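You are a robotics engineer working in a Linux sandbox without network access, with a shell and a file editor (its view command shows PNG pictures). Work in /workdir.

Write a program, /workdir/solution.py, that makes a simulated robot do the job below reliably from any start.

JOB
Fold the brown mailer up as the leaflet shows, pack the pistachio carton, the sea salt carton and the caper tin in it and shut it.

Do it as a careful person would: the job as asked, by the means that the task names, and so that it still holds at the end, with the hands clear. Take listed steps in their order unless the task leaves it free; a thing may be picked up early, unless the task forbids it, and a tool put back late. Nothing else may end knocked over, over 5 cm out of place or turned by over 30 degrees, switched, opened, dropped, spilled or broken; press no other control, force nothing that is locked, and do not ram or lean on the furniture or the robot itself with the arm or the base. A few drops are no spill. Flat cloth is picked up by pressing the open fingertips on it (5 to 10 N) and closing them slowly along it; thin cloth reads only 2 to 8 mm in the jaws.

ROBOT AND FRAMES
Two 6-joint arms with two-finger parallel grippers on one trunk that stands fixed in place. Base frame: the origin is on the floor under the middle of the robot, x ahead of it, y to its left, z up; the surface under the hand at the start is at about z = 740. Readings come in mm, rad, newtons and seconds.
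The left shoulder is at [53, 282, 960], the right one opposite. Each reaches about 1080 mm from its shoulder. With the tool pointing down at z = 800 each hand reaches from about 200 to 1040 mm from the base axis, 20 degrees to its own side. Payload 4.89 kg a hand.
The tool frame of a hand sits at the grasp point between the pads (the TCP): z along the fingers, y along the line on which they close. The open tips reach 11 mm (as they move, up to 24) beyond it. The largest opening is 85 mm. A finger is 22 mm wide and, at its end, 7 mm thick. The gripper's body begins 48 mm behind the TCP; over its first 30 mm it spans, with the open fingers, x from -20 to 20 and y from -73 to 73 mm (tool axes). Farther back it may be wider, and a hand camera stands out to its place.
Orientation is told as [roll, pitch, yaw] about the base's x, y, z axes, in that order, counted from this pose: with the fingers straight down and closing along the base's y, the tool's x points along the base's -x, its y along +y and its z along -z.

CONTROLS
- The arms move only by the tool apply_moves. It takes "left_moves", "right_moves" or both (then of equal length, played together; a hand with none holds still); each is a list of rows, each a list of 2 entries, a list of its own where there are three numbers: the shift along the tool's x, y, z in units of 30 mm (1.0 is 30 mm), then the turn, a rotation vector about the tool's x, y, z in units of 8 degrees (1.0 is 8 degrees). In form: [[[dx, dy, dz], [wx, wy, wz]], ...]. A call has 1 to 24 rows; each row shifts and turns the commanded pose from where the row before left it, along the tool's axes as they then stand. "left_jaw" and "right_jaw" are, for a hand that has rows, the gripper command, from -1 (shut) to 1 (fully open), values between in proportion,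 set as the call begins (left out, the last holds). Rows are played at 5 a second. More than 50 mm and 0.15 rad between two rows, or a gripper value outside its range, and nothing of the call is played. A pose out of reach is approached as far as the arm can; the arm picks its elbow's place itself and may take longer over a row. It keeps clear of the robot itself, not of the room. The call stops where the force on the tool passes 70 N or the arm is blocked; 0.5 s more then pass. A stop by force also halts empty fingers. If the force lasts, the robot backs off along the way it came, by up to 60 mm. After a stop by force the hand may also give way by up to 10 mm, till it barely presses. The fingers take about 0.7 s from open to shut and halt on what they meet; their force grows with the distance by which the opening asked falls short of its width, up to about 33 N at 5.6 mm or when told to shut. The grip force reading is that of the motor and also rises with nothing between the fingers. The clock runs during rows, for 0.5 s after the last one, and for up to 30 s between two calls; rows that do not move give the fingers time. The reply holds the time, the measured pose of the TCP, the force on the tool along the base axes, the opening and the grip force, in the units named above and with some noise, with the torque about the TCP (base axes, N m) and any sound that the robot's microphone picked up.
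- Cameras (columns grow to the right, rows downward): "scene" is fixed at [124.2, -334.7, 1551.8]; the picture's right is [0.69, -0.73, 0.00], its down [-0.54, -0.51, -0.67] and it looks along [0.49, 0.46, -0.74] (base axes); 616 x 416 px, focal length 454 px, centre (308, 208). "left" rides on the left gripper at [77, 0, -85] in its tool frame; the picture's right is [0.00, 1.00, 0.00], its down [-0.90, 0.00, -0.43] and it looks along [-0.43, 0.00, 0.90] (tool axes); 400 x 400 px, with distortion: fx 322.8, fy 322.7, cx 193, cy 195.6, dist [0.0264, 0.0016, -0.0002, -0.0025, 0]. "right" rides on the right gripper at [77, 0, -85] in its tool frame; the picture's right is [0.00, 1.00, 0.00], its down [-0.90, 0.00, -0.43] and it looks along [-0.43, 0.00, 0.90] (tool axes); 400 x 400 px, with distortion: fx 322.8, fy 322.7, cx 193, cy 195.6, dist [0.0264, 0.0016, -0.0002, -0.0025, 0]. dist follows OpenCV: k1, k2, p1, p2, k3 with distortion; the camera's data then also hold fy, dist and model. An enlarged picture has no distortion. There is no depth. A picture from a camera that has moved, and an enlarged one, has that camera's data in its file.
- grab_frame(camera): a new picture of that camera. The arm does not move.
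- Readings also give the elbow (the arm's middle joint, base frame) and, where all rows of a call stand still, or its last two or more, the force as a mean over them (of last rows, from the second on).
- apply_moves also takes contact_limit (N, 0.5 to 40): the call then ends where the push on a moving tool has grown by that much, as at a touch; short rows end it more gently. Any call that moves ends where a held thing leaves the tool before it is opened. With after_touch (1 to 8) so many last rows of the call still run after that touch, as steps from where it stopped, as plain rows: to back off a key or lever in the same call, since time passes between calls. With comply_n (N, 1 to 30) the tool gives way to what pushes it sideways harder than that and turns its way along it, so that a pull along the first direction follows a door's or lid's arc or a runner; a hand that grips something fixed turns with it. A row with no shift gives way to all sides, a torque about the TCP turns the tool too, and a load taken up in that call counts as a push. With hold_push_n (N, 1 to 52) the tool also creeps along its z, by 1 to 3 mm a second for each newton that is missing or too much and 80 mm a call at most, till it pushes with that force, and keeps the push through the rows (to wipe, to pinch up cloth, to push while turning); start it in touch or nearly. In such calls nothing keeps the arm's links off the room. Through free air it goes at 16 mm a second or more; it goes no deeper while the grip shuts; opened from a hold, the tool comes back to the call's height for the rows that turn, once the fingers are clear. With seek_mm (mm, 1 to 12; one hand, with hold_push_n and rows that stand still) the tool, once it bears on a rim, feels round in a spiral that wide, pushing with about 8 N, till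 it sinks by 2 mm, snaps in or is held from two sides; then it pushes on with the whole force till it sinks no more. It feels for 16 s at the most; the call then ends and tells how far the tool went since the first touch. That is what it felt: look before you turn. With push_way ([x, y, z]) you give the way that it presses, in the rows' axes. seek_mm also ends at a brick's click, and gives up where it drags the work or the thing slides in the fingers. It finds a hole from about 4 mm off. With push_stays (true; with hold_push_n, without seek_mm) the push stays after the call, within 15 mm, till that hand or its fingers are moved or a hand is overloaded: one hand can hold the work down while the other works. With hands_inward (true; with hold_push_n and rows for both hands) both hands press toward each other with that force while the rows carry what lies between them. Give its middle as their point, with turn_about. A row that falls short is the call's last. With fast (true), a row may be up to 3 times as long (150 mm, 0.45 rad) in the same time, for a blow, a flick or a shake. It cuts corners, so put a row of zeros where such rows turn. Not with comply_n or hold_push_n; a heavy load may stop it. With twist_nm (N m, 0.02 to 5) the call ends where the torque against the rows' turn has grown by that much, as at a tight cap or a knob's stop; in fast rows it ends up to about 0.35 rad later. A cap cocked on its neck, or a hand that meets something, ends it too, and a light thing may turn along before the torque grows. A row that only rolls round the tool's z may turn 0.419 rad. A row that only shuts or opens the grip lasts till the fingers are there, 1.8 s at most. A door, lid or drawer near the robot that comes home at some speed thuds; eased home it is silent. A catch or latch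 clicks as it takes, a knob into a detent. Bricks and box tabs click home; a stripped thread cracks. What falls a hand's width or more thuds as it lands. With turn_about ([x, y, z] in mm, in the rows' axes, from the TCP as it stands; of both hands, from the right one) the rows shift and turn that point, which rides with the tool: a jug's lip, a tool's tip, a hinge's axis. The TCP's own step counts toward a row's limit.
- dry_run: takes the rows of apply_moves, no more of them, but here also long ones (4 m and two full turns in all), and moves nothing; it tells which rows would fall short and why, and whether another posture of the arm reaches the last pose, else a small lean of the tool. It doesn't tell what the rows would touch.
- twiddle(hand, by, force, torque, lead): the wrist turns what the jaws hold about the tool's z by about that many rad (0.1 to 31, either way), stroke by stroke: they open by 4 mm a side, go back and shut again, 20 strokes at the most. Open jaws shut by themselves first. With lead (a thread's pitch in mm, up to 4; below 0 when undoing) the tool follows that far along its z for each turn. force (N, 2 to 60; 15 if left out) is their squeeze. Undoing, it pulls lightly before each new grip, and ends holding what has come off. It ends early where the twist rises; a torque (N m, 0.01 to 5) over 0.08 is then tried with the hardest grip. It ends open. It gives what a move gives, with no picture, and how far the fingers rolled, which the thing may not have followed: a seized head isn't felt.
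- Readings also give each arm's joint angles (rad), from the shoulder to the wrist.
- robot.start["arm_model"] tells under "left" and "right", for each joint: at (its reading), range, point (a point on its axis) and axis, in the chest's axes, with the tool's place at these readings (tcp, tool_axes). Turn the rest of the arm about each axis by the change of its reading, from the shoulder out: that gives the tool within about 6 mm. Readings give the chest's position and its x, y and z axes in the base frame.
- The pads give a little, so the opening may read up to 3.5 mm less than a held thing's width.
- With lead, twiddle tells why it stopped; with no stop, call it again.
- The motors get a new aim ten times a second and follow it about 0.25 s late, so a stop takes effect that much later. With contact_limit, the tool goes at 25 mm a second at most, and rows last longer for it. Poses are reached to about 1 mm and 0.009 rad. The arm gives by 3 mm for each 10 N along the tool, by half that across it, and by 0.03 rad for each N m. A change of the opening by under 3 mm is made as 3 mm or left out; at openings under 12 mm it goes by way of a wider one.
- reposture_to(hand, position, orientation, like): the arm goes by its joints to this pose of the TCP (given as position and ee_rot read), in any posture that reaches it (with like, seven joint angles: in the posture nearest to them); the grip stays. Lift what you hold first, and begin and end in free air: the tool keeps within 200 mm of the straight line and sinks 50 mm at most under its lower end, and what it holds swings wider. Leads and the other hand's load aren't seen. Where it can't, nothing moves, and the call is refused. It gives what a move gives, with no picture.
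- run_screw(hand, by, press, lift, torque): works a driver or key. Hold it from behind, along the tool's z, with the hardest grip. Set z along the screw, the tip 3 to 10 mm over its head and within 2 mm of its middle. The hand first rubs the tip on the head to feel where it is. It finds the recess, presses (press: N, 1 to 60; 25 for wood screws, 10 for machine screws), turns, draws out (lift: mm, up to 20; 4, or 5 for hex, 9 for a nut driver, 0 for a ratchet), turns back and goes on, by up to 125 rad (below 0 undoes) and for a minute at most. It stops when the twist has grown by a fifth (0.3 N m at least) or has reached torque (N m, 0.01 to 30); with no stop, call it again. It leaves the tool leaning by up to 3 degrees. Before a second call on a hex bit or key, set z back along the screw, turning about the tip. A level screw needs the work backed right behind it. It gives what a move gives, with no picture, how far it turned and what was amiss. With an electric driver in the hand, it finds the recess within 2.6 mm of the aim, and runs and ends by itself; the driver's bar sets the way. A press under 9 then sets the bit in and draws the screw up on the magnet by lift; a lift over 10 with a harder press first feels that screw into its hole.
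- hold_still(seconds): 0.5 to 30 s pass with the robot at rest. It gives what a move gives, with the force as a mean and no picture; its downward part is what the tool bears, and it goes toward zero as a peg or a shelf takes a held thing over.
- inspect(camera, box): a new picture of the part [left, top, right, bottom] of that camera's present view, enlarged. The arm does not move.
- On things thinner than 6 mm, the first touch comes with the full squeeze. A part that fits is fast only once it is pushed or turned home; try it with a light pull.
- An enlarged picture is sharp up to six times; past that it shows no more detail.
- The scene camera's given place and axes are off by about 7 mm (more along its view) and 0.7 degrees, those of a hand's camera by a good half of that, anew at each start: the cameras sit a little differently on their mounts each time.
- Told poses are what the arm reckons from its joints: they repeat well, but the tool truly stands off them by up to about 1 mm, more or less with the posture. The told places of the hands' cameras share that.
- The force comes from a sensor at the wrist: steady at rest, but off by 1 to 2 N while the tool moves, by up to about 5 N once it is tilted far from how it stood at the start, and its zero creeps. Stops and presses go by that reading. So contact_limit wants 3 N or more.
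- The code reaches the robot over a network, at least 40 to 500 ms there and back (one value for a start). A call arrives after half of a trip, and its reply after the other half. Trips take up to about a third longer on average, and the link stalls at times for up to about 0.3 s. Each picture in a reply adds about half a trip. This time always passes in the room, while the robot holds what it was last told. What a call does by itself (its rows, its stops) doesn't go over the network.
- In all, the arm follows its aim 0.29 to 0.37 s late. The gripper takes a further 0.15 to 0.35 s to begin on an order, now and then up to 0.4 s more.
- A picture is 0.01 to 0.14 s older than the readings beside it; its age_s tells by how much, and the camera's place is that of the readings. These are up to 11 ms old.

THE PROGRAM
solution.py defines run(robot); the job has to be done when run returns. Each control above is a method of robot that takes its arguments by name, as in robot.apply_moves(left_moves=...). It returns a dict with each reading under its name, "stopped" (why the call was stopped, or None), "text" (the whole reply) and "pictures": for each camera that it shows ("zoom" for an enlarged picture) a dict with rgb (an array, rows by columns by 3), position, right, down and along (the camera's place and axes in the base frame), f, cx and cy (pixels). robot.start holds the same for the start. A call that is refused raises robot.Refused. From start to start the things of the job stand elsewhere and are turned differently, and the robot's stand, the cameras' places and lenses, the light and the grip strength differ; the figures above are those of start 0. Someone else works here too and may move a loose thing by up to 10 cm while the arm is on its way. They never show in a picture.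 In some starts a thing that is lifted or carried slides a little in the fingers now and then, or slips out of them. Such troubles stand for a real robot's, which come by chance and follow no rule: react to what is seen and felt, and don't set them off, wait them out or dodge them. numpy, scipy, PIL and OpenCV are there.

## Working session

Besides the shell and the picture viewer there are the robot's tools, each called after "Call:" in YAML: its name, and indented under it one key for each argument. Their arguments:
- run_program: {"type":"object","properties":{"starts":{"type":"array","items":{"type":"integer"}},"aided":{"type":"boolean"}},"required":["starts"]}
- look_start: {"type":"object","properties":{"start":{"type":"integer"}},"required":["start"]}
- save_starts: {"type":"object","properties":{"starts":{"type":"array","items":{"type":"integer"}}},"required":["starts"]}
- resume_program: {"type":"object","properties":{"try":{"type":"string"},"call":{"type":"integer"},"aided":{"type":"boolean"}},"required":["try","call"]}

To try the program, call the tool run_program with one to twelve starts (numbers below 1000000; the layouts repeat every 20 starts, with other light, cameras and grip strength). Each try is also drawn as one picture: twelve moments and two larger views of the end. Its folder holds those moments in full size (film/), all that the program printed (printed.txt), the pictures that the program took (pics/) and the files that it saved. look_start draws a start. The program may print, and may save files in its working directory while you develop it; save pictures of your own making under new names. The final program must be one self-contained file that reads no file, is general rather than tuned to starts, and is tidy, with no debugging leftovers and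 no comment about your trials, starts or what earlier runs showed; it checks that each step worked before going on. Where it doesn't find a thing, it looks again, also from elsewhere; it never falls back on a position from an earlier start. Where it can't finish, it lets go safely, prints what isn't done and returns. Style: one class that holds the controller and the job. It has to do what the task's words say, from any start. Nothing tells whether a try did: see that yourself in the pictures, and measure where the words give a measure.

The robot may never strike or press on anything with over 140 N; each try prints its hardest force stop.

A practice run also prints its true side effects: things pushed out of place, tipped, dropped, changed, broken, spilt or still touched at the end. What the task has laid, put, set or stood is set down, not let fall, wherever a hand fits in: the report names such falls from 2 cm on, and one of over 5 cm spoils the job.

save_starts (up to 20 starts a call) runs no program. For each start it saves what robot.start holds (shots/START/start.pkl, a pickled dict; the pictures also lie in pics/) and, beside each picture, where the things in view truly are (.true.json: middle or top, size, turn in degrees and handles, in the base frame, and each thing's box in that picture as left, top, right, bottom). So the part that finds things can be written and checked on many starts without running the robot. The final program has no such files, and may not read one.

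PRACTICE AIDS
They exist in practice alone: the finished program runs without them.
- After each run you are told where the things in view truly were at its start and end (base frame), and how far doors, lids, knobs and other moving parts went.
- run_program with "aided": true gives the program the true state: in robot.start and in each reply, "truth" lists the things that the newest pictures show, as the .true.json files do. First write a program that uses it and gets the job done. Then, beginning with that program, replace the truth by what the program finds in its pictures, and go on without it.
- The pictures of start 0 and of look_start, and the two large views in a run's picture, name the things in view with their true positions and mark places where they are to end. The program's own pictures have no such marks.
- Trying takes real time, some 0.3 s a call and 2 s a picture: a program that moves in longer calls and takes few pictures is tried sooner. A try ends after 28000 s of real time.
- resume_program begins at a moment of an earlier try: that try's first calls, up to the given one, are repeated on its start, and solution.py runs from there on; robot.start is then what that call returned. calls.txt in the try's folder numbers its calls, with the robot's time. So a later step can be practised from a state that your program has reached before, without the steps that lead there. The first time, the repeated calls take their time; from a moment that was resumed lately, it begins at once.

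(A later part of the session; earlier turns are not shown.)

View /workdir/tmp/m0.png

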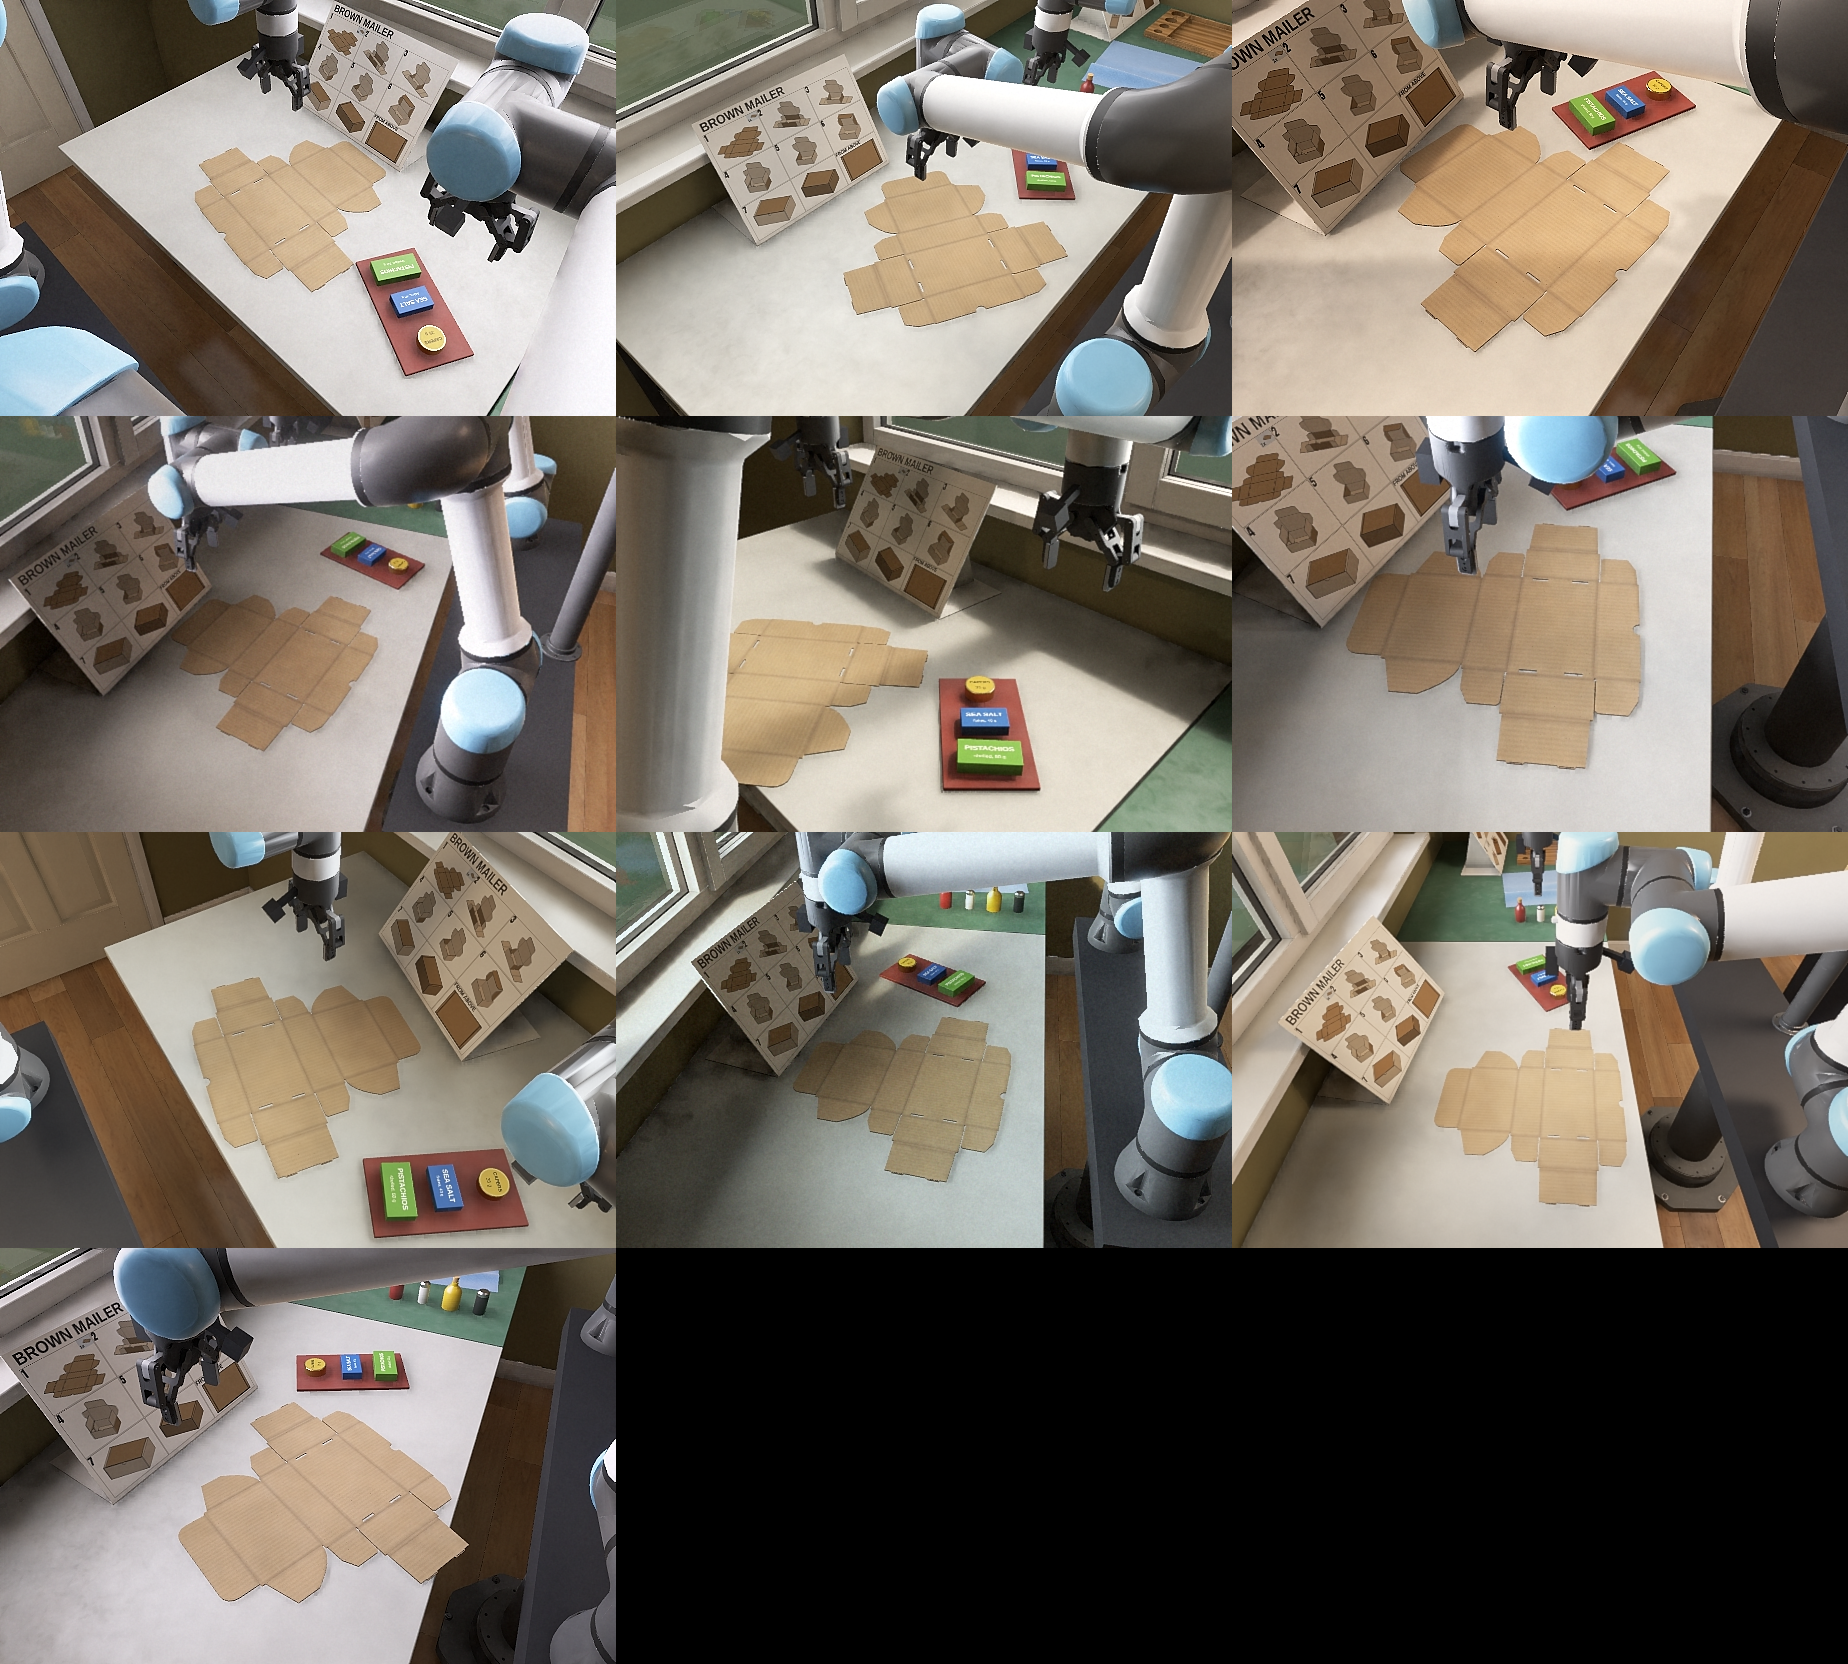

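View /workdir/tmp/m1.png

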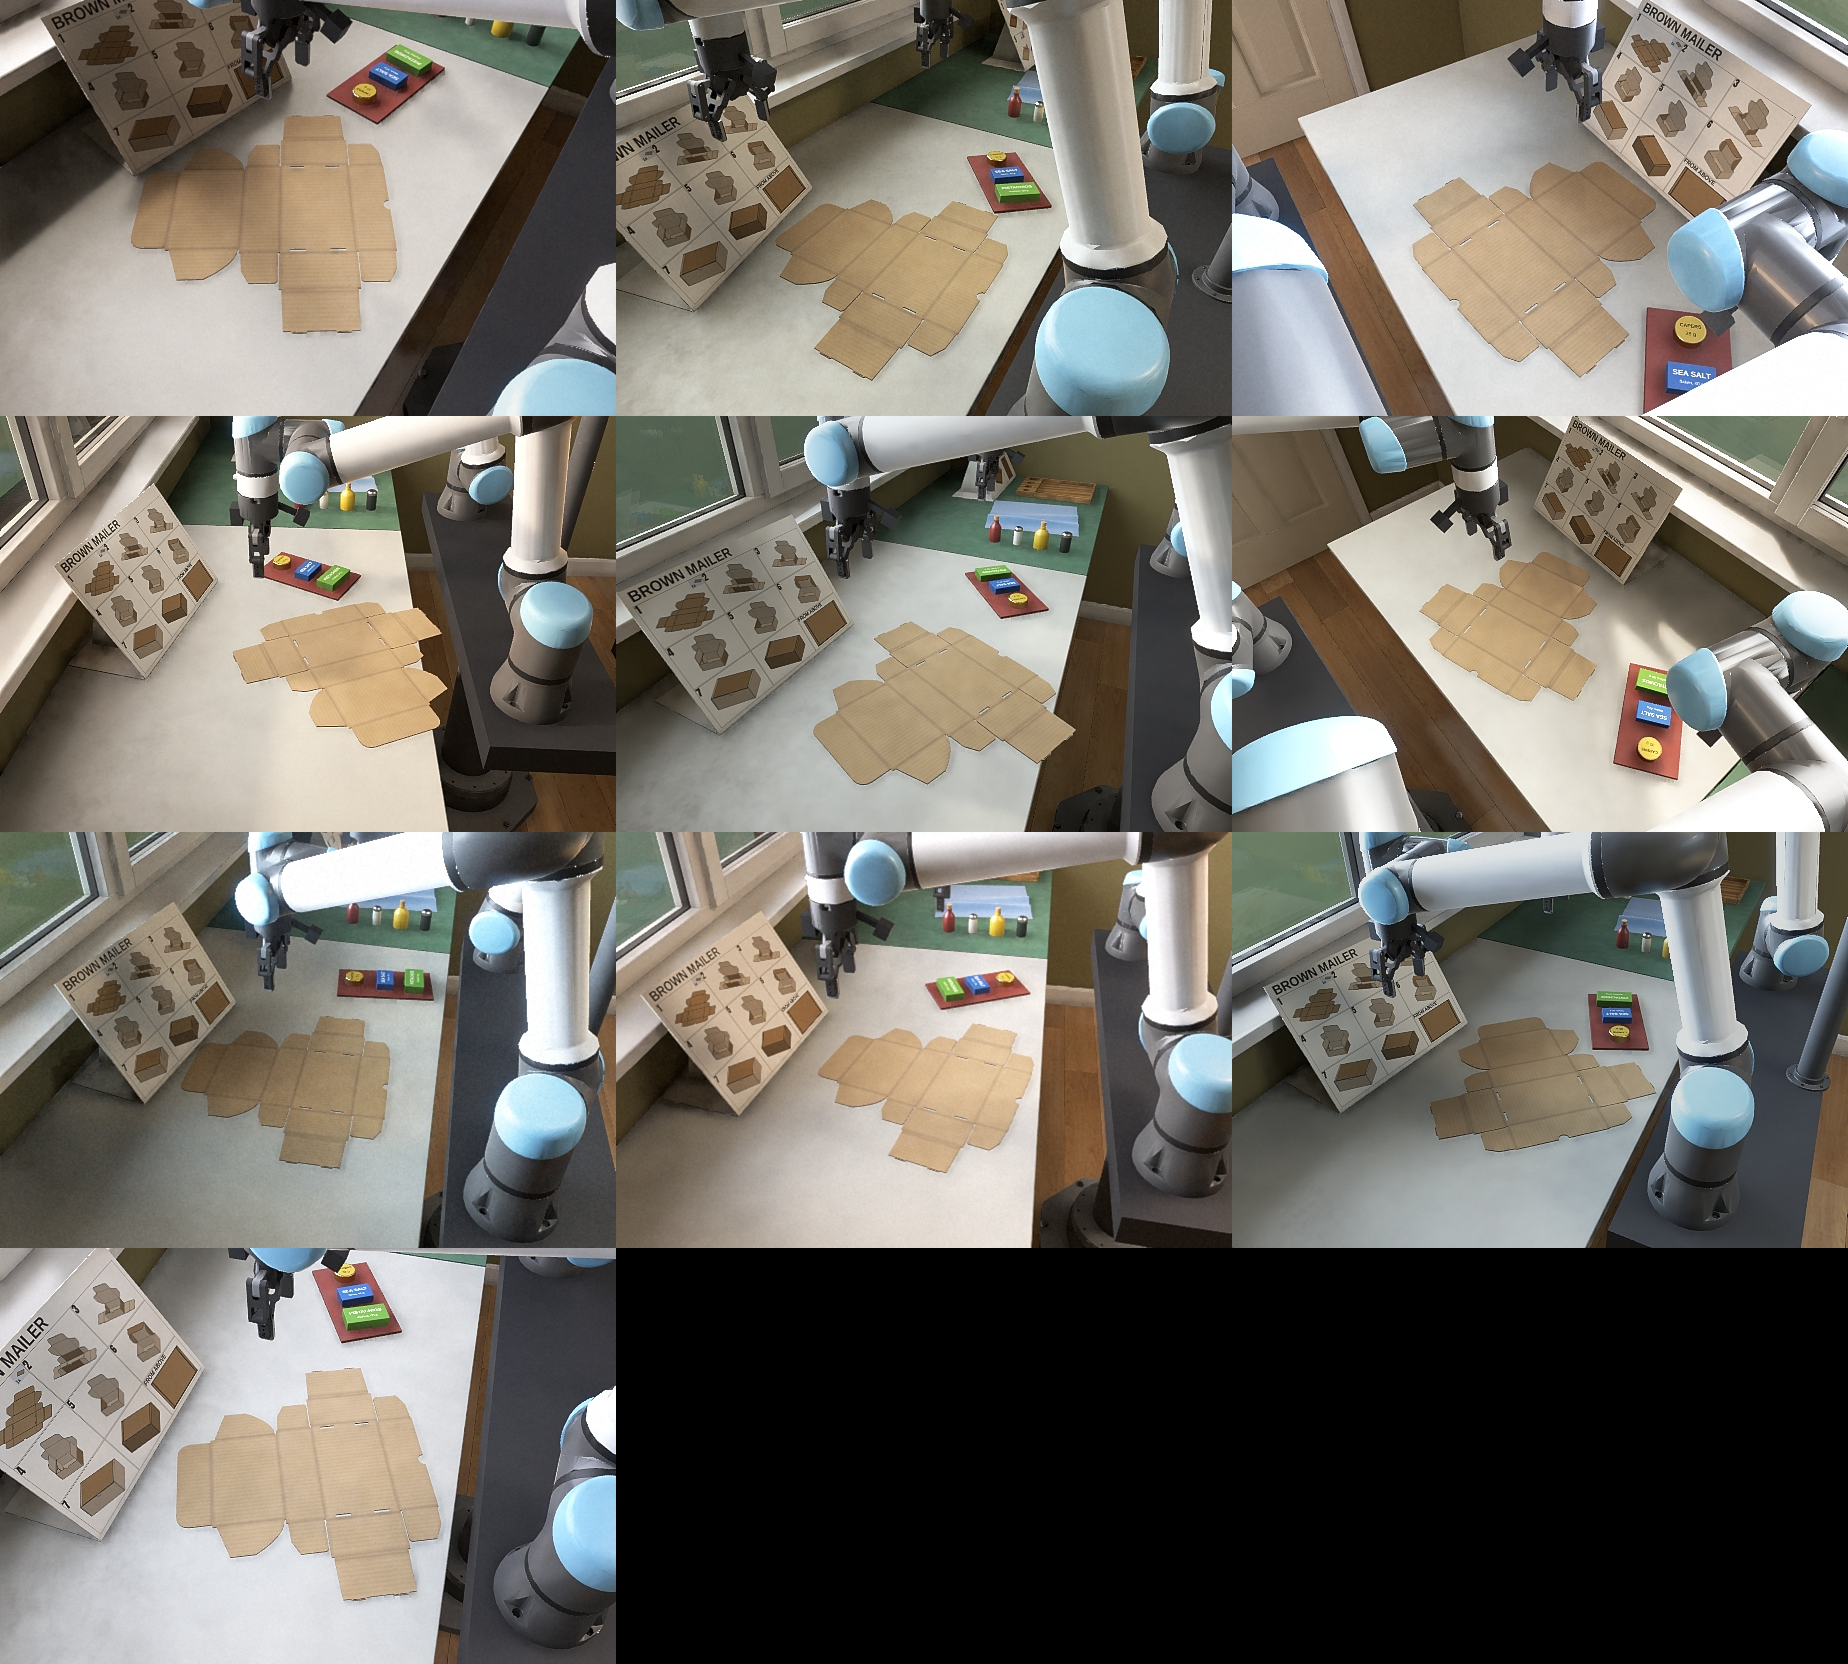

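```bash
cd /workdir; python3 -c "
import importlib
for m in ['mujoco','numba','scipy','cv2','matplotlib','torch','shapely','trimesh','skimage','pybullet']:
    try: print(m, importlib.import_module(m).__version__)
    except Exception as e: print(m,'no')
"; which gcc g++ cc; free -g; cat > tmp/parts.py <<'E'
import json,numpy as np,collections
acc=collections.defaultdict(list)
for i in range(20):
    th={}
    for c in ['scene','left','right']:
        for t in json.load(open(f'shots/{i}/pics/000_{c}.true.json'))['things']: th[t['name']]=t
    m=th['brown mailer']; a=np.radians(m['yaw']); R=np.array([[np.cos(a),-np.sin(a),0],[np.sin(a),np.cos(a),0],[0,0,1]])
    for n,t in th.items():
        if 'pivot' in t:
            acc[n].append(np.r_[R.T@(np.array(t['centre'])-m['centre']),R.T@(np.array(t['pivot'])-m['centre']),R.T@np.array(t['axis']),R.T@(np.array(t.get('handles',[m['centre']])[0])-m['centre']),t['now'],t['shut_open']])
        elif not n.startswith('brown') and i in (3,4,7,9,11,13,14,18) and n in('mailer leaflet','red parts board'): print(i,t)
np.set_printoptions(precision=1,suppress=True,linewidth=200)
for n,v in acc.items(): print(n,len(v),np.mean(v,0), 'now',np.min(v,0)[-3],np.max(v,0)[-3])
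E
python3 tmp/parts.py
```

```text
mujoco 3.10.0
numba no
scipy 1.16.1
cv2 4.12.0
matplotlib no
torch no
shapely no
trimesh no
skimage no
pybullet no
               total        used        free      shared  buff/cache   available
Mem:               3           0           3           0           0           3
Swap:              0           0           0
3 {'name': 'mailer leaflet', 'centre': [880.0, 220.0, 873.0], 'size': [420.0, 193.0, 265.0], 'yaw': -95.0, 'tilt': 0, 'foot_top_z': [740.0, 1005.0]}
3 {'name': 'red parts board', 'centre': [409.0, -250.0, 744.0], 'size': [140.0, 260.0, 8.0], 'yaw': 72.0, 'tilt': 0, 'foot_top_z': [740.0, 748.0]}
4 {'name': 'red parts board', 'centre': [573.0, -208.0, 744.0], 'size': [140.0, 260.0, 8.0], 'yaw': -44.0, 'tilt': 0, 'foot_top_z': [740.0, 748.0], 'box': [131, -15, 403, 166]}
4 {'name': 'mailer leaflet', 'centre': [883.0, 284.0, 873.0], 'size': [420.0, 193.0, 265.0], 'yaw': -95.0, 'tilt': 0, 'foot_top_z': [740.0, 1005.0]}
7 {'name': 'red parts board', 'centre': [550.0, -231.0, 744.0], 'size': [140.0, 260.0, 8.0], 'yaw': -117.0, 'tilt': 0, 'foot_top_z': [740.0, 748.0], 'box': [77, -14, 286, 147]}
7 {'name': 'mailer leaflet', 'centre': [878.0, -10.0, 873.0], 'size': [420.0, 193.0, 265.0], 'yaw': -100.0, 'tilt': 0, 'foot_top_z': [740.0, 1005.0], 'box': [194, 189, 403, 406]}
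9 {'name': 'red parts board', 'centre': [614.0, -129.0, 744.0], 'size': [140.0, 260.0, 8.0], 'yaw': -65.0, 'tilt': 0, 'foot_top_z': [740.0, 748.0], 'box': [168, 72, 349, 294]}
9 {'name': 'mailer leaflet', 'centre': [920.0, 203.0, 873.0], 'size': [420.0, 193.0, 265.0], 'yaw': -100.0, 'tilt': 0, 'foot_top_z': [740.0, 1005.0], 'box': [308, 312, 403, 406]}
11 {'name': 'mailer leaflet', 'centre': [837.0, 299.0, 873.0], 'size': [420.0, 193.0, 265.0], 'yaw': -77.0, 'tilt': 0, 'foot_top_z': [740.0, 1005.0]}
11 {'name': 'red parts board', 'centre': [392.0, -206.0, 744.0], 'size': [140.0, 260.0, 8.0], 'yaw': -139.0, 'tilt': 0, 'foot_top_z': [740.0, 748.0], 'box': [187, -13, 217, 4]}
13 {'name': 'red parts board', 'centre': [524.0, -97.0, 744.0], 'size': [140.0, 260.0, 8.0], 'yaw': -117.0, 'tilt': 0, 'foot_top_z': [740.0, 748.0], 'box': [172, -15, 400, 156]}
13 {'name': 'mailer leaflet', 'centre': [904.0, 130.0, 873.0], 'size': [420.0, 193.0, 265.0], 'yaw': -102.0, 'tilt': 0, 'foot_top_z': [740.0, 1005.0], 'box': [257, 230, 403, 406]}
14 {'name': 'mailer leaflet', 'centre': [931.0, 314.0, 873.0], 'size': [420.0, 193.0, 265.0], 'yaw': -96.0, 'tilt': 0, 'foot_top_z': [740.0, 1005.0]}
14 {'name': 'red parts board', 'centre': [505.0, -196.0, 744.0], 'size': [140.0, 260.0, 8.0], 'yaw': 39.0, 'tilt': 0, 'foot_top_z': [740.0, 748.0], 'box': [159, -15, 403, 156]}
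18 {'name': 'mailer leaflet', 'centre': [858.0, 270.0, 873.0], 'size': [420.0, 193.0, 265.0], 'yaw': -98.0, 'tilt': 0, 'foot_top_z': [740.0, 1005.0], 'box': [269, 235, 403, 406]}
18 {'name': 'red parts board', 'centre': [388.0, -110.0, 744.0], 'size': [140.0, 260.0, 8.0], 'yaw': 25.0, 'tilt': 0, 'foot_top_z': [740.0, 748.0], 'box': [41, -15, 227, 64]}
brown mailer back wall 19 [-0.1 98.2  0.  -0.1 64.   0.   1.   0.   0.   0.   0.   0.   0.  90.   0. ] now -0.0 -0.0
brown mailer left back ear 18 [-128.7   96.8    0.   -99.9   98.7    0.    -0.     1.     0.  -151.9   92.8    0.     0.    90.     0. ] now 0.0 0.0
brown mailer lid 17 [ -0.  194.5   0.    0.  132.    0.    1.    0.    0.    0.    0.    0.    0.   90.    0. ] now 0.0 0.0
brown mailer left outer wall 15 [-137.4    0.1    0.  -103.4    0.     0.     0.     1.     0.     0.     0.     0.     0.    90.     0. ] now 0.0 0.0
brown mailer left lid wing 14 [-117.4  195.2    0.   -91.8  192.9    0.    -0.     1.     0.  -142.7  208.3    0.     0.    90.     0. ] now 0.0 0.0
brown mailer left wall top 13 [-174.8    0.2    0.  -171.2   -0.1    0.     0.     1.     0.     0.     0.     0.     0.    90.     0. ] now 0.0 0.0
brown mailer right back ear 15 [128.7  97.    0.   99.8  99.    0.    0.   -1.    0.  151.8  93.1   0.    0.   90.    0. ] now 0.0 0.0
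brown mailer front wall 9 [ -0.  -97.8   0.   -0.1 -63.7   0.   -1.   -0.    0.    0.    0.    0.    0.   90.    0. ] now 0.0 0.0
brown mailer left inner wall 7 [-211.6    0.6    0.  -177.8    0.3    0.     0.     1.     0.  -237.     0.5    0.     0.    90.     0. ] now 0.0 0.0
brown mailer right outer wall 11 [137.5   0.3   0.  103.2   0.2   0.    0.   -1.    0.    0.    0.    0.    0.   90.    0. ] now 0.0 0.0
brown mailer right lid wing 15 [117.3 195.5   0.   91.7 192.9   0.    0.   -1.    0.  142.8 208.7   0.    0.   90.    0. ] now 0.0 0.0
brown mailer left front ear 7 [-128.6  -96.7    0.   -99.7  -98.5    0.    -0.     1.     0.  -152.1  -92.6    0.     0.    90.     0. ] now -0.0 -0.0
brown mailer tuck flap 9 [ -0.1 287.3   0.   -0.4 256.5   0.    1.    0.    0.   -0.3 309.6   0.    0.   90.    0. ] now -0.0 -0.0
brown mailer right front ear 4 [129.1 -96.1   0.  100.1 -98.3   0.    0.   -1.    0.  152.  -91.9   0.    0.   90.    0. ] now -0.0 -0.0
brown mailer right wall top 7 [174.8   1.    0.  171.2   0.8   0.    0.   -1.    0.    0.    0.    0.    0.   90.    0. ] now 0.0 0.0
brown mailer right inner wall 6 [211.7   0.8   0.  178.1   0.4   0.    0.   -1.    0.  237.3   1.    0.    0.   90.    0. ] now 0.0 0.0which: no gcc in (/usr/local/sbin:/usr/local/bin:/usr/sbin:/usr/bin:/sbin:/bin)
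which: no g++ in (/usr/local/sbin:/usr/local/bin:/usr/sbin:/usr/bin:/sbin:/bin)
which: no cc in (/usr/local/sbin:/usr/local/bin:/usr/sbin:/usr/bin:/sbin:/bin)
```

```bash
cd /workdir; cat > solution.py <<'E'
def run(robot):
    for box in ([0,95,240,335],[20,150,120,250],[80,120,180,220],[130,100,230,200],[40,190,140,290],[90,155,190,255],[140,120,240,220],[70,220,170,320],[120,180,220,280],[160,150,260,250],[190,195,470,385]):
        r=robot.inspect(camera='scene',box=box)
    print(r['text'])
    print({k:(v.shape if k=='rgb' else v) for k,v in r['pictures']['zoom'].items()})
    print([a for a in dir(robot) if not a.startswith('_')])
    r=robot.apply_moves(left_moves=[[[0,0,0],[0,0,0]]])
    print(r['text'], r.keys(), r['pictures'].keys())
    print(r['truth'])
E
```

```text
(no output)
```

Call:
run_program:
  starts: [14]
  aided: true

```text
start 14: the program ran to its end; ended at 4 s after 12 calls; force stops 0; side effects: none; picture: runs/002_start14/film.png
truly, at the start (base frame, mm): brown mailer middle [494.0, 209.0, 741.0], turned -27.0 degrees; pistachio carton middle [555.0, -258.0, 759.0], turned 36.0 degrees; brown mailer inside top [496.0, 213.0, 743.0], turned -27.0 degrees; sea salt carton middle [505.0, -196.0, 758.0], turned 39.0 degrees; caper tin middle [451.0, -130.0, 758.0], turned 39.0 degrees; brown mailer right back ear middle [652.0, 238.0, 741.0], turned to 0.0 degrees (shut 90.0, open 0.0); brown mailer right lid wing middle [687.0, 331.0, 741.0], turned to 0.0 degrees (shut 90.0, open 0.0); brown mailer right wall top middle [650.0, 131.0, 741.0], turned to 0.0 degrees (shut 90.0, open 0.0); brown mailer right inner wall middle [683.0, 114.0, 741.0], turned to 0.0 degrees (shut 90.0, open 0.0); mailer leaflet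 middle [931.0, 314.0, 873.0], turned -96.0 degrees; brown mailer right outer wall middle [617.0, 147.0, 741.0], turned to 0.0 degrees (shut 90.0, open 0.0); red parts board middle [505.0, -196.0, 744.0], turned 39.0 degrees; vinegar cruet middle [625.0, -540.0, 785.0], turned 90.0 degrees; brown mailer back wall middle [538.0, 297.0, 741.0], turned to -0.0 degrees (shut 90.0, open 0.0); salt shaker middle [545.0, -540.0, 771.0], turned 90.0 degrees; brown mailer lid middle [581.0, 383.0, 741.0], turned to 0.0 degrees (shut 90.0, open 0.0)
truly, at the end (base frame, mm): brown mailer middle [494.0, 209.0, 741.0], turned -27.0 degrees; pistachio carton middle [555.0, -258.0, 759.0], turned 36.0 degrees; brown mailer inside top [496.0, 213.0, 743.0], turned -27.0 degrees; sea salt carton middle [505.0, -196.0, 758.0], turned 39.0 degrees; caper tin middle [451.0, -130.0, 758.0], turned 39.0 degrees; brown mailer right back ear middle [652.0, 238.0, 741.0], turned to 0.0 degrees (shut 90.0, open 0.0); brown mailer right lid wing middle [687.0, 331.0, 741.0], turned to 0.0 degrees (shut 90.0, open 0.0); brown mailer right wall top middle [650.0, 131.0, 741.0], turned to 0.0 degrees (shut 90.0, open 0.0); brown mailer right inner wall middle [683.0, 114.0, 741.0], turned to 0.0 degrees (shut 90.0, open 0.0); mailer leaflet middle [931.0, 314.0, 873.0], turned -96.0 degrees; brown mailer right outer wall middle [617.0, 147.0, 741.0], turned to 0.0 degrees (shut 90.0, open 0.0); red parts board middle [505.0, -196.0, 744.0], turned 39.0 degrees; vinegar cruet middle [625.0, -540.0, 785.0], turned 90.0 degrees; brown mailer back wall middle [538.0, 297.0, 741.0], turned to -0.0 degrees (shut 90.0, open 0.0); salt shaker middle [545.0, -540.0, 771.0], turned 90.0 degrees; brown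 mailer lid middle [581.0, 383.0, 741.0], turned to 0.0 degrees (shut 90.0, open 0.0)
truly, parts that move: brown mailer right back ear turns from 90 (shut) to 0 (open) degrees: 0 at the start, 0 to 0 on the way, 0 at the end; brown mailer right lid wing turns from 90 (shut) to 0 (open) degrees: 0 at the start, 0 to 0 on the way, 0 at the end; brown mailer right wall top turns from 90 (shut) to 0 (open) degrees: 0 at the start, 0 to 0 on the way, 0 at the end; brown mailer right inner wall turns from 90 (shut) to 0 (open) degrees: 0 at the start, 0 to 0 on the way, 0 at the end; brown mailer right outer wall turns from 90 (shut) to 0 (open) degrees: 0 at the start, 0 to 0 on the way, 0 at the end; brown mailer back wall turns from 90 (shut) to 0 (open) degrees: -0 at the start, -0 to -0 on the way, -0 at the end; brown mailer lid turns from 90 (shut) to 0 (open) degrees: 0 at the start, 0 to 0 on the way, 0 at the end
55.0, -258.0, 759.0], 'size': [95.0, 50.0, 22.0], 'yaw': 36.0, 'tilt': 0, 'foot_top_z': [748.0, 770.0]}, {'name': 'brown mailer inside', 'top': [496.0, 213.0, 743.0], 'size': [162.0, 101.0], 'yaw': -27.0}, {'name': 'sea salt carton', 'centre': [505.0, -196.0, 758.0], 'size': [75.0, 45.0, 20.0], 'yaw': 39.0, 'tilt': 0, 'foot_top_z': [748.0, 768.0]}, {'name': 'caper tin', 'centre': [451.0, -130.0, 758.0], 'size': [52.0, 52.0, 20.0], 'yaw': 39.0, 'tilt': 0, 'foot_top_z': [748.0, 768.0]}, {'name': 'brown mailer right back ear', 'centre': [652.0, 238.0, 741.0], 'handles': [[671.0, 224.0, 741.0]], 'moves': 'turns', 'axis': [-0.45, -0.89, 0.0], 'pivot': [627.0, 253.0, 741.0], 'now': 0.0, 'shut_open': [90.0, 0.0]}, {'name': 'brown mailer right lid wing', 'centre': [687.0, 331.0, 741.0], 'handles': [[715.0, 331.0, 741.0]], 'moves': 'turns', 'axis': [-0.45, -0.89,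 0.0], 'pivot': [663.0, 340.0, 741.0], 'now': 0.0, 'shut_open': [90.0, 0.0]}, {'name': 'brown mailer right wall top', 'centre': [650.0, 131.0, 741.0], 'moves': 'turns', 'axis': [-0.45, -0.89, 0.0], 'pivot': [647.0, 132.0, 741.0], 'now': 0.0, 'shut_open': [90.0, 0.0]}, {'name': 'brown mailer right inner wall', 'centre': [683.0, 114.0, 741.0], 'handles': [[706.0, 103.0, 741.0]], 'moves': 'turns', 'axis': [-0.45, -0.89, 0.0], 'pivot': [653.0, 129.0, 741.0], 'now': 0.0, 'shut_open': [90.0, 0.0]}, {'name': 'mailer leaflet', 'centre': [931.0, 314.0, 873.0], 'size': [420.0, 193.0, 265.0], 'yaw': -96.0, 'tilt': 0, 'foot_top_z': [740.0, 1005.0]}, {'name': 'brown mailer right outer wall', 'centre': [617.0, 147.0, 741.0], 'moves': 'turns', 'axis': [-0.45, -0.89, 0.0], 'pivot': [586.0, 163.0, 741.0], 'now': 0.0, 'shut_open': [90.0, 0.0]}, {'name': 'red parts board', 'centre': [505.0, -196.0, 744.0], 'size': [140.0, 260.0, 8.0], 'yaw': 39.0, 'tilt': 0, 'foot_top_z': [740.0, 748.0]}, {'name': 'vinegar cruet', 'centre': [625.0, -540.0, 785.0], 'size': [41.0, 41.0, 91.0], 'yaw': 90.0, 'tilt': 0, 'foot_top_z': [740.0, 831.0]}, {'name': 'brown mailer back wall', 'centre': [538.0, 297.0, 741.0], 'moves': 'turns', 'axis': [0.89, -0.45, 0.0], 'pivot': [523.0, 266.0, 741.0], 'now': -0.0, 'shut_open': [90.0, 0.0]}, {'name': 'salt shaker', 'centre': [545.0, -540.0, 771.0], 'size': [28.0, 28.0, 62.0], 'yaw': 90.0, 'tilt': 0, 'foot_top_z': [740.0, 802.0]}, {'name': 'brown mailer lid', 'centre': [581.0, 383.0, 741.0], 'moves': 'turns', 'axis': [0.89, -0.45, 0.0], 'pivot': [553.0, 327.0, 741.0], 'now': 0.0, 'shut_open': [90.0, 0.0]}]
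```

```bash
cd /workdir; ls -R runs/002_start14; cat runs/002_start14/calls.txt; head -c 4000 runs/002_start14/printed.txt; python3 -c "
from PIL import Image
import glob
fs=sorted(glob.glob('runs/002_start14/pics/*zoom*.png'))
print([Image.open(f).size for f in fs])
W=Image.new('RGB',(1500,1500))
for i,f in enumerate(fs[1:10]): W.paste(Image.open(f).resize((500,500)),((i%3)*500,(i//3)*500))
W.save('tmp/a.png')
"
```

```text
runs/002_start14:
calls.txt
film
film.png
pics
printed.txt
solution.py

runs/002_start14/film:
00_0s.png
01_0s.png
02_0s.png
03_0s.png
04_0s.png
05_0s.png
06_4s.png
07_4s.png
08_4s.png
09_4s.png
10_4s.png
11_4s.png

runs/002_start14/pics:
000_left.json
000_left.png
000_right.json
000_right.png
000_scene.json
000_scene.png
001_zoom.json
001_zoom.png
002_zoom.json
002_zoom.png
003_zoom.json
003_zoom.png
004_zoom.json
004_zoom.png
005_zoom.json
005_zoom.png
006_zoom.json
006_zoom.png
007_zoom.json
007_zoom.png
008_zoom.json
008_zoom.png
009_zoom.json
009_zoom.png
010_zoom.json
010_zoom.png
011_zoom.json
011_zoom.png
1 0.1 s inspect
2 0.4 s inspect
3 0.6 s inspect
4 0.9 s inspect
5 1.2 s inspect
6 1.4 s inspect
7 1.7 s inspect
8 2.0 s inspect
9 2.2 s inspect
10 2.5 s inspect
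11 2.8 s inspect
12 3.9 s apply_moves
2.19 times; it has an f, cx and cy of its own
{'position': array([ 286.2,  904.3, 1369.7]), 'right': array([-0.9253, -0.3793,  0.    ]), 'down': array([-0.218 ,  0.5319, -0.8182]), 'along': array([ 0.3103, -0.7571, -0.5749]), 'f': 969.0, 'cx': 259.8, 'cy': 28.5, 'age_s': 0.1, 'rgb': (416, 616, 3)}
['Refused', 'start']
time_s: 3.9
left_position: [709.5, 241.4, 993.0]
left_ee_rot: [0.0, 0.0, 0.0]
left_wrist_force: [0.0, 0.0, 0.4]
left_mean force: [-0.24, 0.17, 0.36]
left_moment: [-0.01, 0.0, 0.02]
left_finger_gap: 85.2
left_grasp_force: 0.0
left_joint angles: [0.068, 0.447, 0.0, 1.405, 1.852, 1.571, 0.068]
left_elbow: [241.8, 401.0, 1342.9]
right_position: [609.2, -313.1, 980.9]
right_ee_rot: [0.0, 0.0, 0.002]
right_wrist_force: [-0.1, 0.2, 0.1]
right_mean force: [-0.04, 0.09, -0.06]
right_moment: [-0.03, -0.01, -0.01]
right_finger_gap: 85.2
right_grasp_force: 0.2
right_joint angles: [-0.049, 0.195, 0.0, 1.778, 1.976, 1.571, -0.052]
right_elbow: [142.9, -417.0, 1376.9]
left joints allow a turn about the tool's z of: [3.142, -2.967]
chest position: [0.0, -0.0, 960.0]
chest axes: [[1.0, 0.0, 0.0], [0.0, 1.0, 0.0], [0.0, 0.0, 1.0]] dict_keys(['stopped', 'text', 'time_s', 'left_position', 'left_ee_rot', 'left_wrist_force', 'left_mean force', 'left_moment', 'left_finger_gap', 'left_grasp_force', 'left_joint angles', 'left_elbow', 'right_position', 'right_ee_rot', 'right_wrist_force', 'right_mean force', 'right_moment', 'right_finger_gap', 'right_grasp_force', 'right_joint angles', 'right_elbow', "left joints allow a turn about the tool's z of", 'chest position', 'chest axes', 'truth', 'pictures']) dict_keys([])
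[{'name': 'brown mailer', 'centre': [494.0, 209.0, 741.0], 'size': [206.0, 128.0, 3.0], 'yaw': -27.0, 'tilt': 0, 'foot_top_z': [740.0, 743.0]}, {'name': 'pistachio carton', 'centre': [555.0, -258.0, 759.0], 'size': [95.0, 50.0, 22.0], 'yaw': 36.0, 'tilt': 0, 'foot_top_z': [748.0, 770.0]}, {'name': 'brown mailer inside', 'top': [496.0, 213.0, 743.0], 'size': [162.0, 101.0], 'yaw': -27.0}, {'name': 'sea salt carton', 'centre': [505.0, -196.0, 758.0], 'size': [75.0, 45.0, 20.0], 'yaw': 39.0, 'tilt': 0, 'foot_top_z': [748.0, 768.0]}, {'name': 'caper tin', 'centre': [451.0, -130.0, 758.0], 'size': [52.0, 52.0, 20.0], 'yaw': 39.0, 'tilt': 0, 'foot_top_z': [748.0, 768.0]}, {'name': 'brown mailer right back ear', 'centre': [652.0, 238.0, 741.0], 'handles': [[671.0, 224.0, 741.0]], 'moves': 'turns', 'axis': [-0.45, -0.89, 0.0], 'pivot': [627.0, 253.0, 741.0], 'now': 0.0, 'shut_open': [90.0, 0.0]}, {'name': 'brown mailer right lid wing', 'centre': [687.0, 331.0, 741.0], 'handles': [[715.0, 331.0, 741.0]], 'moves': 'turns', 'axis': [-0.45, -0.89, 0.0], 'pivot': [663.0, 340.0, 741.0], 'now': 0.0, 'shut_open': [90.0, 0.0]}, {'name': 'brown mailer right wall top', 'centre': [650.0, 131.0, 741.0], 'moves': 'turns', 'axis': [-0.45, -0.89, 0.0], 'pivot': [647.0, 132.0, 741.0], 'now': 0.0, 'shut_open': [90.0, 0.0]}, {'name': 'brown mailer right inner wall', 'centre': [683.0, 114.0, 741.0], 'handles': [[706.0, 103.0, 741.0]], 'moves': 'turns', 'axis': [-0.45, -0.89, 0.0], 'pivot': [653.0, 129.0, 741.0], 'now': 0.0, 'shut_open': [90.0, 0.0]}, {'name': 'mailer leaflet', 'centre': [931.0, 314.0, 873.0], 'size': [420.0, 193.0, 265.0], 'yaw': -96.0, 'tilt': 0, 'foot_top_z': [740.0, 1005.0]}, {'name': 'brown mailer right outer wall', 'centre': [617.0, 147.0, 741.0], 'moves': 'turns', 'axis': [-0.45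, -0.89, 0.0], 'pivot': [586.0, 163.0, 741.0], 'now': 0.0, 'shut_open': [90.0, 0.0]}, {'name': 'red parts board', 'centre': [505.0, -196.0, 744.0], 'size': [140.0, 260.0, 8.0], 'yaw': 39.0, 'tilt': 0, 'foot_top_z': [740.0, 748.0]}, {'name': 'vinegar cruet', 'centre': [625.0, -540.0, 785.0], 'size': [41.0, 41.0, 91.0], 'yaw': 90.0, 'tilt': 0, 'foot_top_z': [740.0, 831.0]}, {'name': 'brown mailer back wall', 'centre': [538.0, 297.0, 741.0], 'moves': 'turns', 'axis': [0.89, -0.45, 0.0], 'pivot': [523.0, 266.0, 741.0], 'now': -0.0, 'shut_open': [90.0, 0.0]}, {'n[(616, 416), (616, 416), (616, 416), (616, 416), (616, 416), (616, 416), (616, 416), (616, 416), (616, 416), (616, 416), (616, 416)]
```

View /workdir/tmp/a.png

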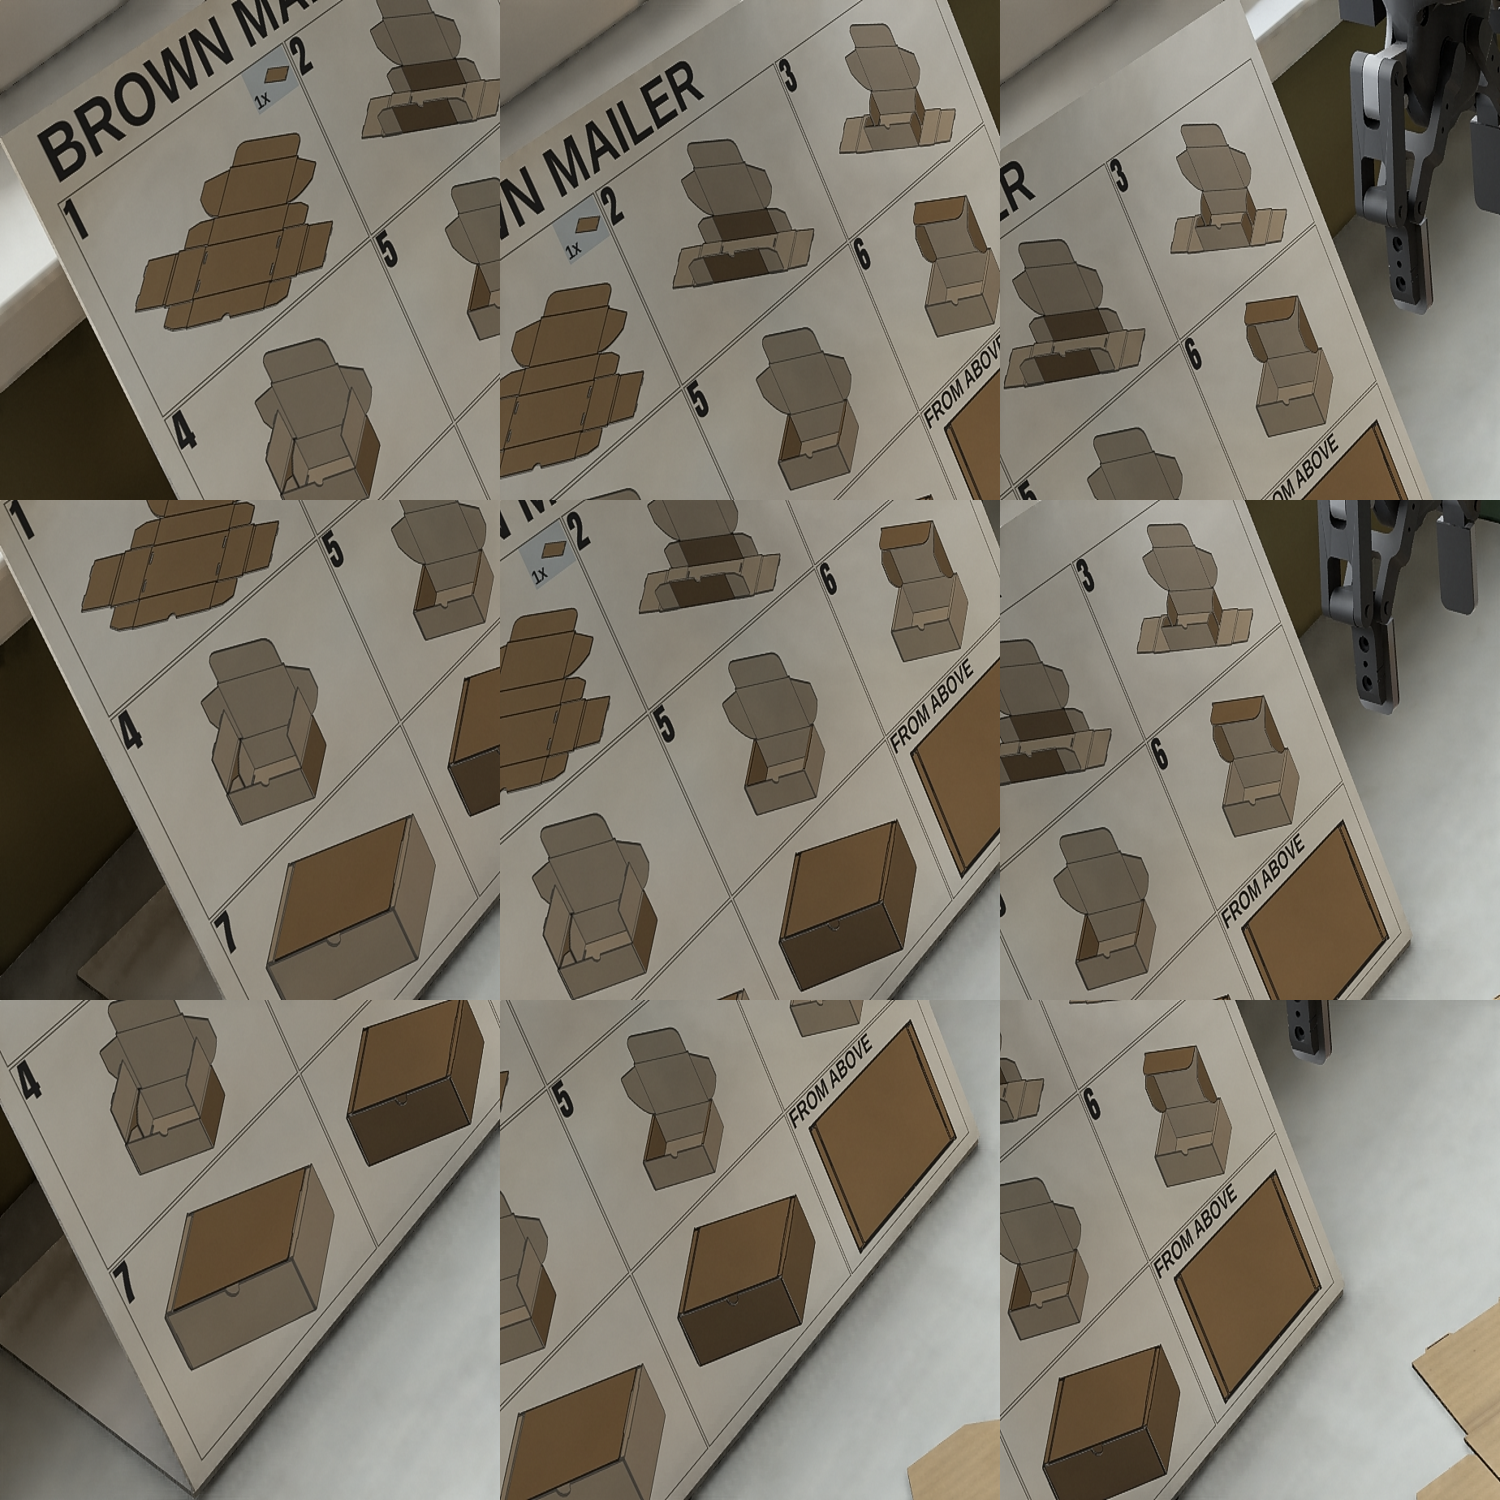

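```bash
cd /workdir; mkdir -p dev; cat > dev/lib0.py <<'E'
import numpy as np, pickle, time
from scipy.spatial.transform import Rotation as Rot
np.set_printoptions(precision=1,suppress=True,linewidth=200)
DOWN=np.diag([-1.,1.,-1.])
def rot(ax,deg):
    v={'x':[1,0,0],'y':[0,1,0],'z':[0,0,1]}[ax] if isinstance(ax,str) else ax
    v=np.array(v,float); return Rot.from_rotvec(v/np.linalg.norm(v)*np.radians(deg)).as_matrix()
class Bot:
    def __init__(s,robot):
        s.r=robot; s.last=robot.start; s.cmd={h:s.meas(h) for h in('left','right')}; s.th={}; s.n=0; s.upd(robot.start)
    def upd(s,r):
        if 'left_position' in r: s.last=r
        s.cur={t['name']:t for t in r.get('truth',[])}; s.th.update(s.cur); return r
    def call(s,name,**k):
        s.n+=1; return s.upd(getattr(s.r,name)(**k))
    def meas(s,h):
        return np.array(s.last[h+'_position'],float), Rot.from_euler('xyz',s.last[h+'_ee_rot']).as_matrix()@DOWN
    def F(s,h): return np.array(s.last.get(h+'_mean force',s.last[h+'_wrist_force']))
    def sync(s,h): s.cmd[h]=s.meas(h)
    def go(s,left=None,right=None,v=40,w=7,jaw={},still=0,**kw):
        paths={h:(p if isinstance(p,list) else [p]) for h,p in(('left',left),('right',right)) if p is not None}
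        for h in jaw: paths.setdefault(h,[s.cmd[h]])
        n=max(len(p) for p in paths.values())
        seq={h:[] for h in paths}; cur=dict(s.cmd)
        for i in range(n):
            tg={h:p[min(i,len(p)-1)] for h,p in paths.items()}
            k=1
            for h in paths:
                k=max(k,int(np.ceil(np.linalg.norm(np.array(tg[h][0])-cur[h][0])/v)),int(np.ceil(np.degrees(Rot.from_matrix(cur[h][1].T@tg[h][1]).magnitude())/w)))
            for h in paths:
                rv=Rot.from_matrix(cur[h][1].T@tg[h][1]).as_rotvec()
                for j in range(1,k+1): seq[h].append((cur[h][0]+(np.array(tg[h][0])-cur[h][0])*j/k,cur[h][1]@Rot.from_rotvec(rv*j/k).as_matrix()))
                cur[h]=seq[h][-1]
        for h in paths: seq[h]+=[seq[h][-1]]*still
        N=len(seq[h])
        for a in range(0,N,24):
            args=dict(kw)
            for h in paths:
                rows=[]; p,R=s.cmd[h]
                for q,Q in seq[h][a:a+24]:
                    rows.append([(R.T@(q-p)/30).tolist(),(np.degrees(Rot.from_matrix(R.T@Q).as_rotvec())/8).tolist()]); p,R=q,Q
                args[h+'_moves']=rows; s.cmd[h]=(p,R)
                if h in jaw: args[h+'_jaw']=jaw[h]/42.5-1
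            r=s.call('apply_moves',**args)
            if r['stopped']:
                print('  STOP',s.n,r['stopped'])
                for h in paths: s.sync(h)
                return r
        return r
    def rep(s,tag='',hs=('left','right'),parts=()):
        o=f"{s.n} t={s.last['time_s']} {tag}"
        for h in hs:
            p,R=s.meas(h); o+=f" |{h[0]} {p} e{p-s.cmd[h][0]} r{np.degrees(Rot.from_matrix(R@s.cmd[h][1].T).as_rotvec())} F{s.F(h)} g{s.last[h+'_finger_gap']}"
        for n in parts:
            t=s.cur.get(('brown mailer '+n).strip())
            if t: o+=f" {n}={t['now']}" if 'now' in t else f" M{t['centre']},{t['yaw']},{t['tilt']}"
        print(o)
    def pic(s,c): return s.call('grab_frame',camera=c)['pictures'][c]
    def zoom(s,c,box): return s.call('inspect',camera=c,box=[int(b) for b in box])['pictures']['zoom']
E
cat > dev/e1.py <<'E'
def run(robot):
    t0=time.time()
    b=Bot(robot)
    # camera straight down
    Rc=rot('y',25.6)@DOWN
    def cam_at(p,R=Rc): return (np.array(p,float)-R@np.array([77,0,-85.]),R)
    b.go(left=cam_at([470,187,1240])); b.rep()
    print(b.last['text'])
    b.pic('left')
    for p in ([406,360,1000],[310,300,1000],[520,300,1000],[660,270,1000],[310,187,1000]):
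        b.go(left=cam_at(p)); b.rep()
        b.zoom('left',[80,80,310,310])
    b.go(left=cam_at([406,290,960])); b.zoom('left',[140,100,250,210])
    b.go(left=cam_at([406,420,960])); b.zoom('left',[140,100,250,210])
    # look at the left gripper with the right camera
    Rs=rot('z',90)@rot('y',25.6-90)@DOWN
    b.go(left=([500,250,900],DOWN),right=cam_at([500,-130,1000],Rs)); b.rep()
    b.pic('right')
    b.go(left=([500,250,900],rot('z',90)@DOWN)); b.pic('right'); b.zoom('right',[100,80,290,270])
    b.go(jaw={'left':0},still=5); b.zoom('right',[100,80,290,270])
    b.go(left=([500,250,900],DOWN)); b.zoom('right',[100,80,290,270])
    b.pic('scene')
    print('real',time.time()-t0)
    print(' '*3000)
E
cat dev/lib0.py dev/e1.py > solution.py
```

```text
(no output)
```

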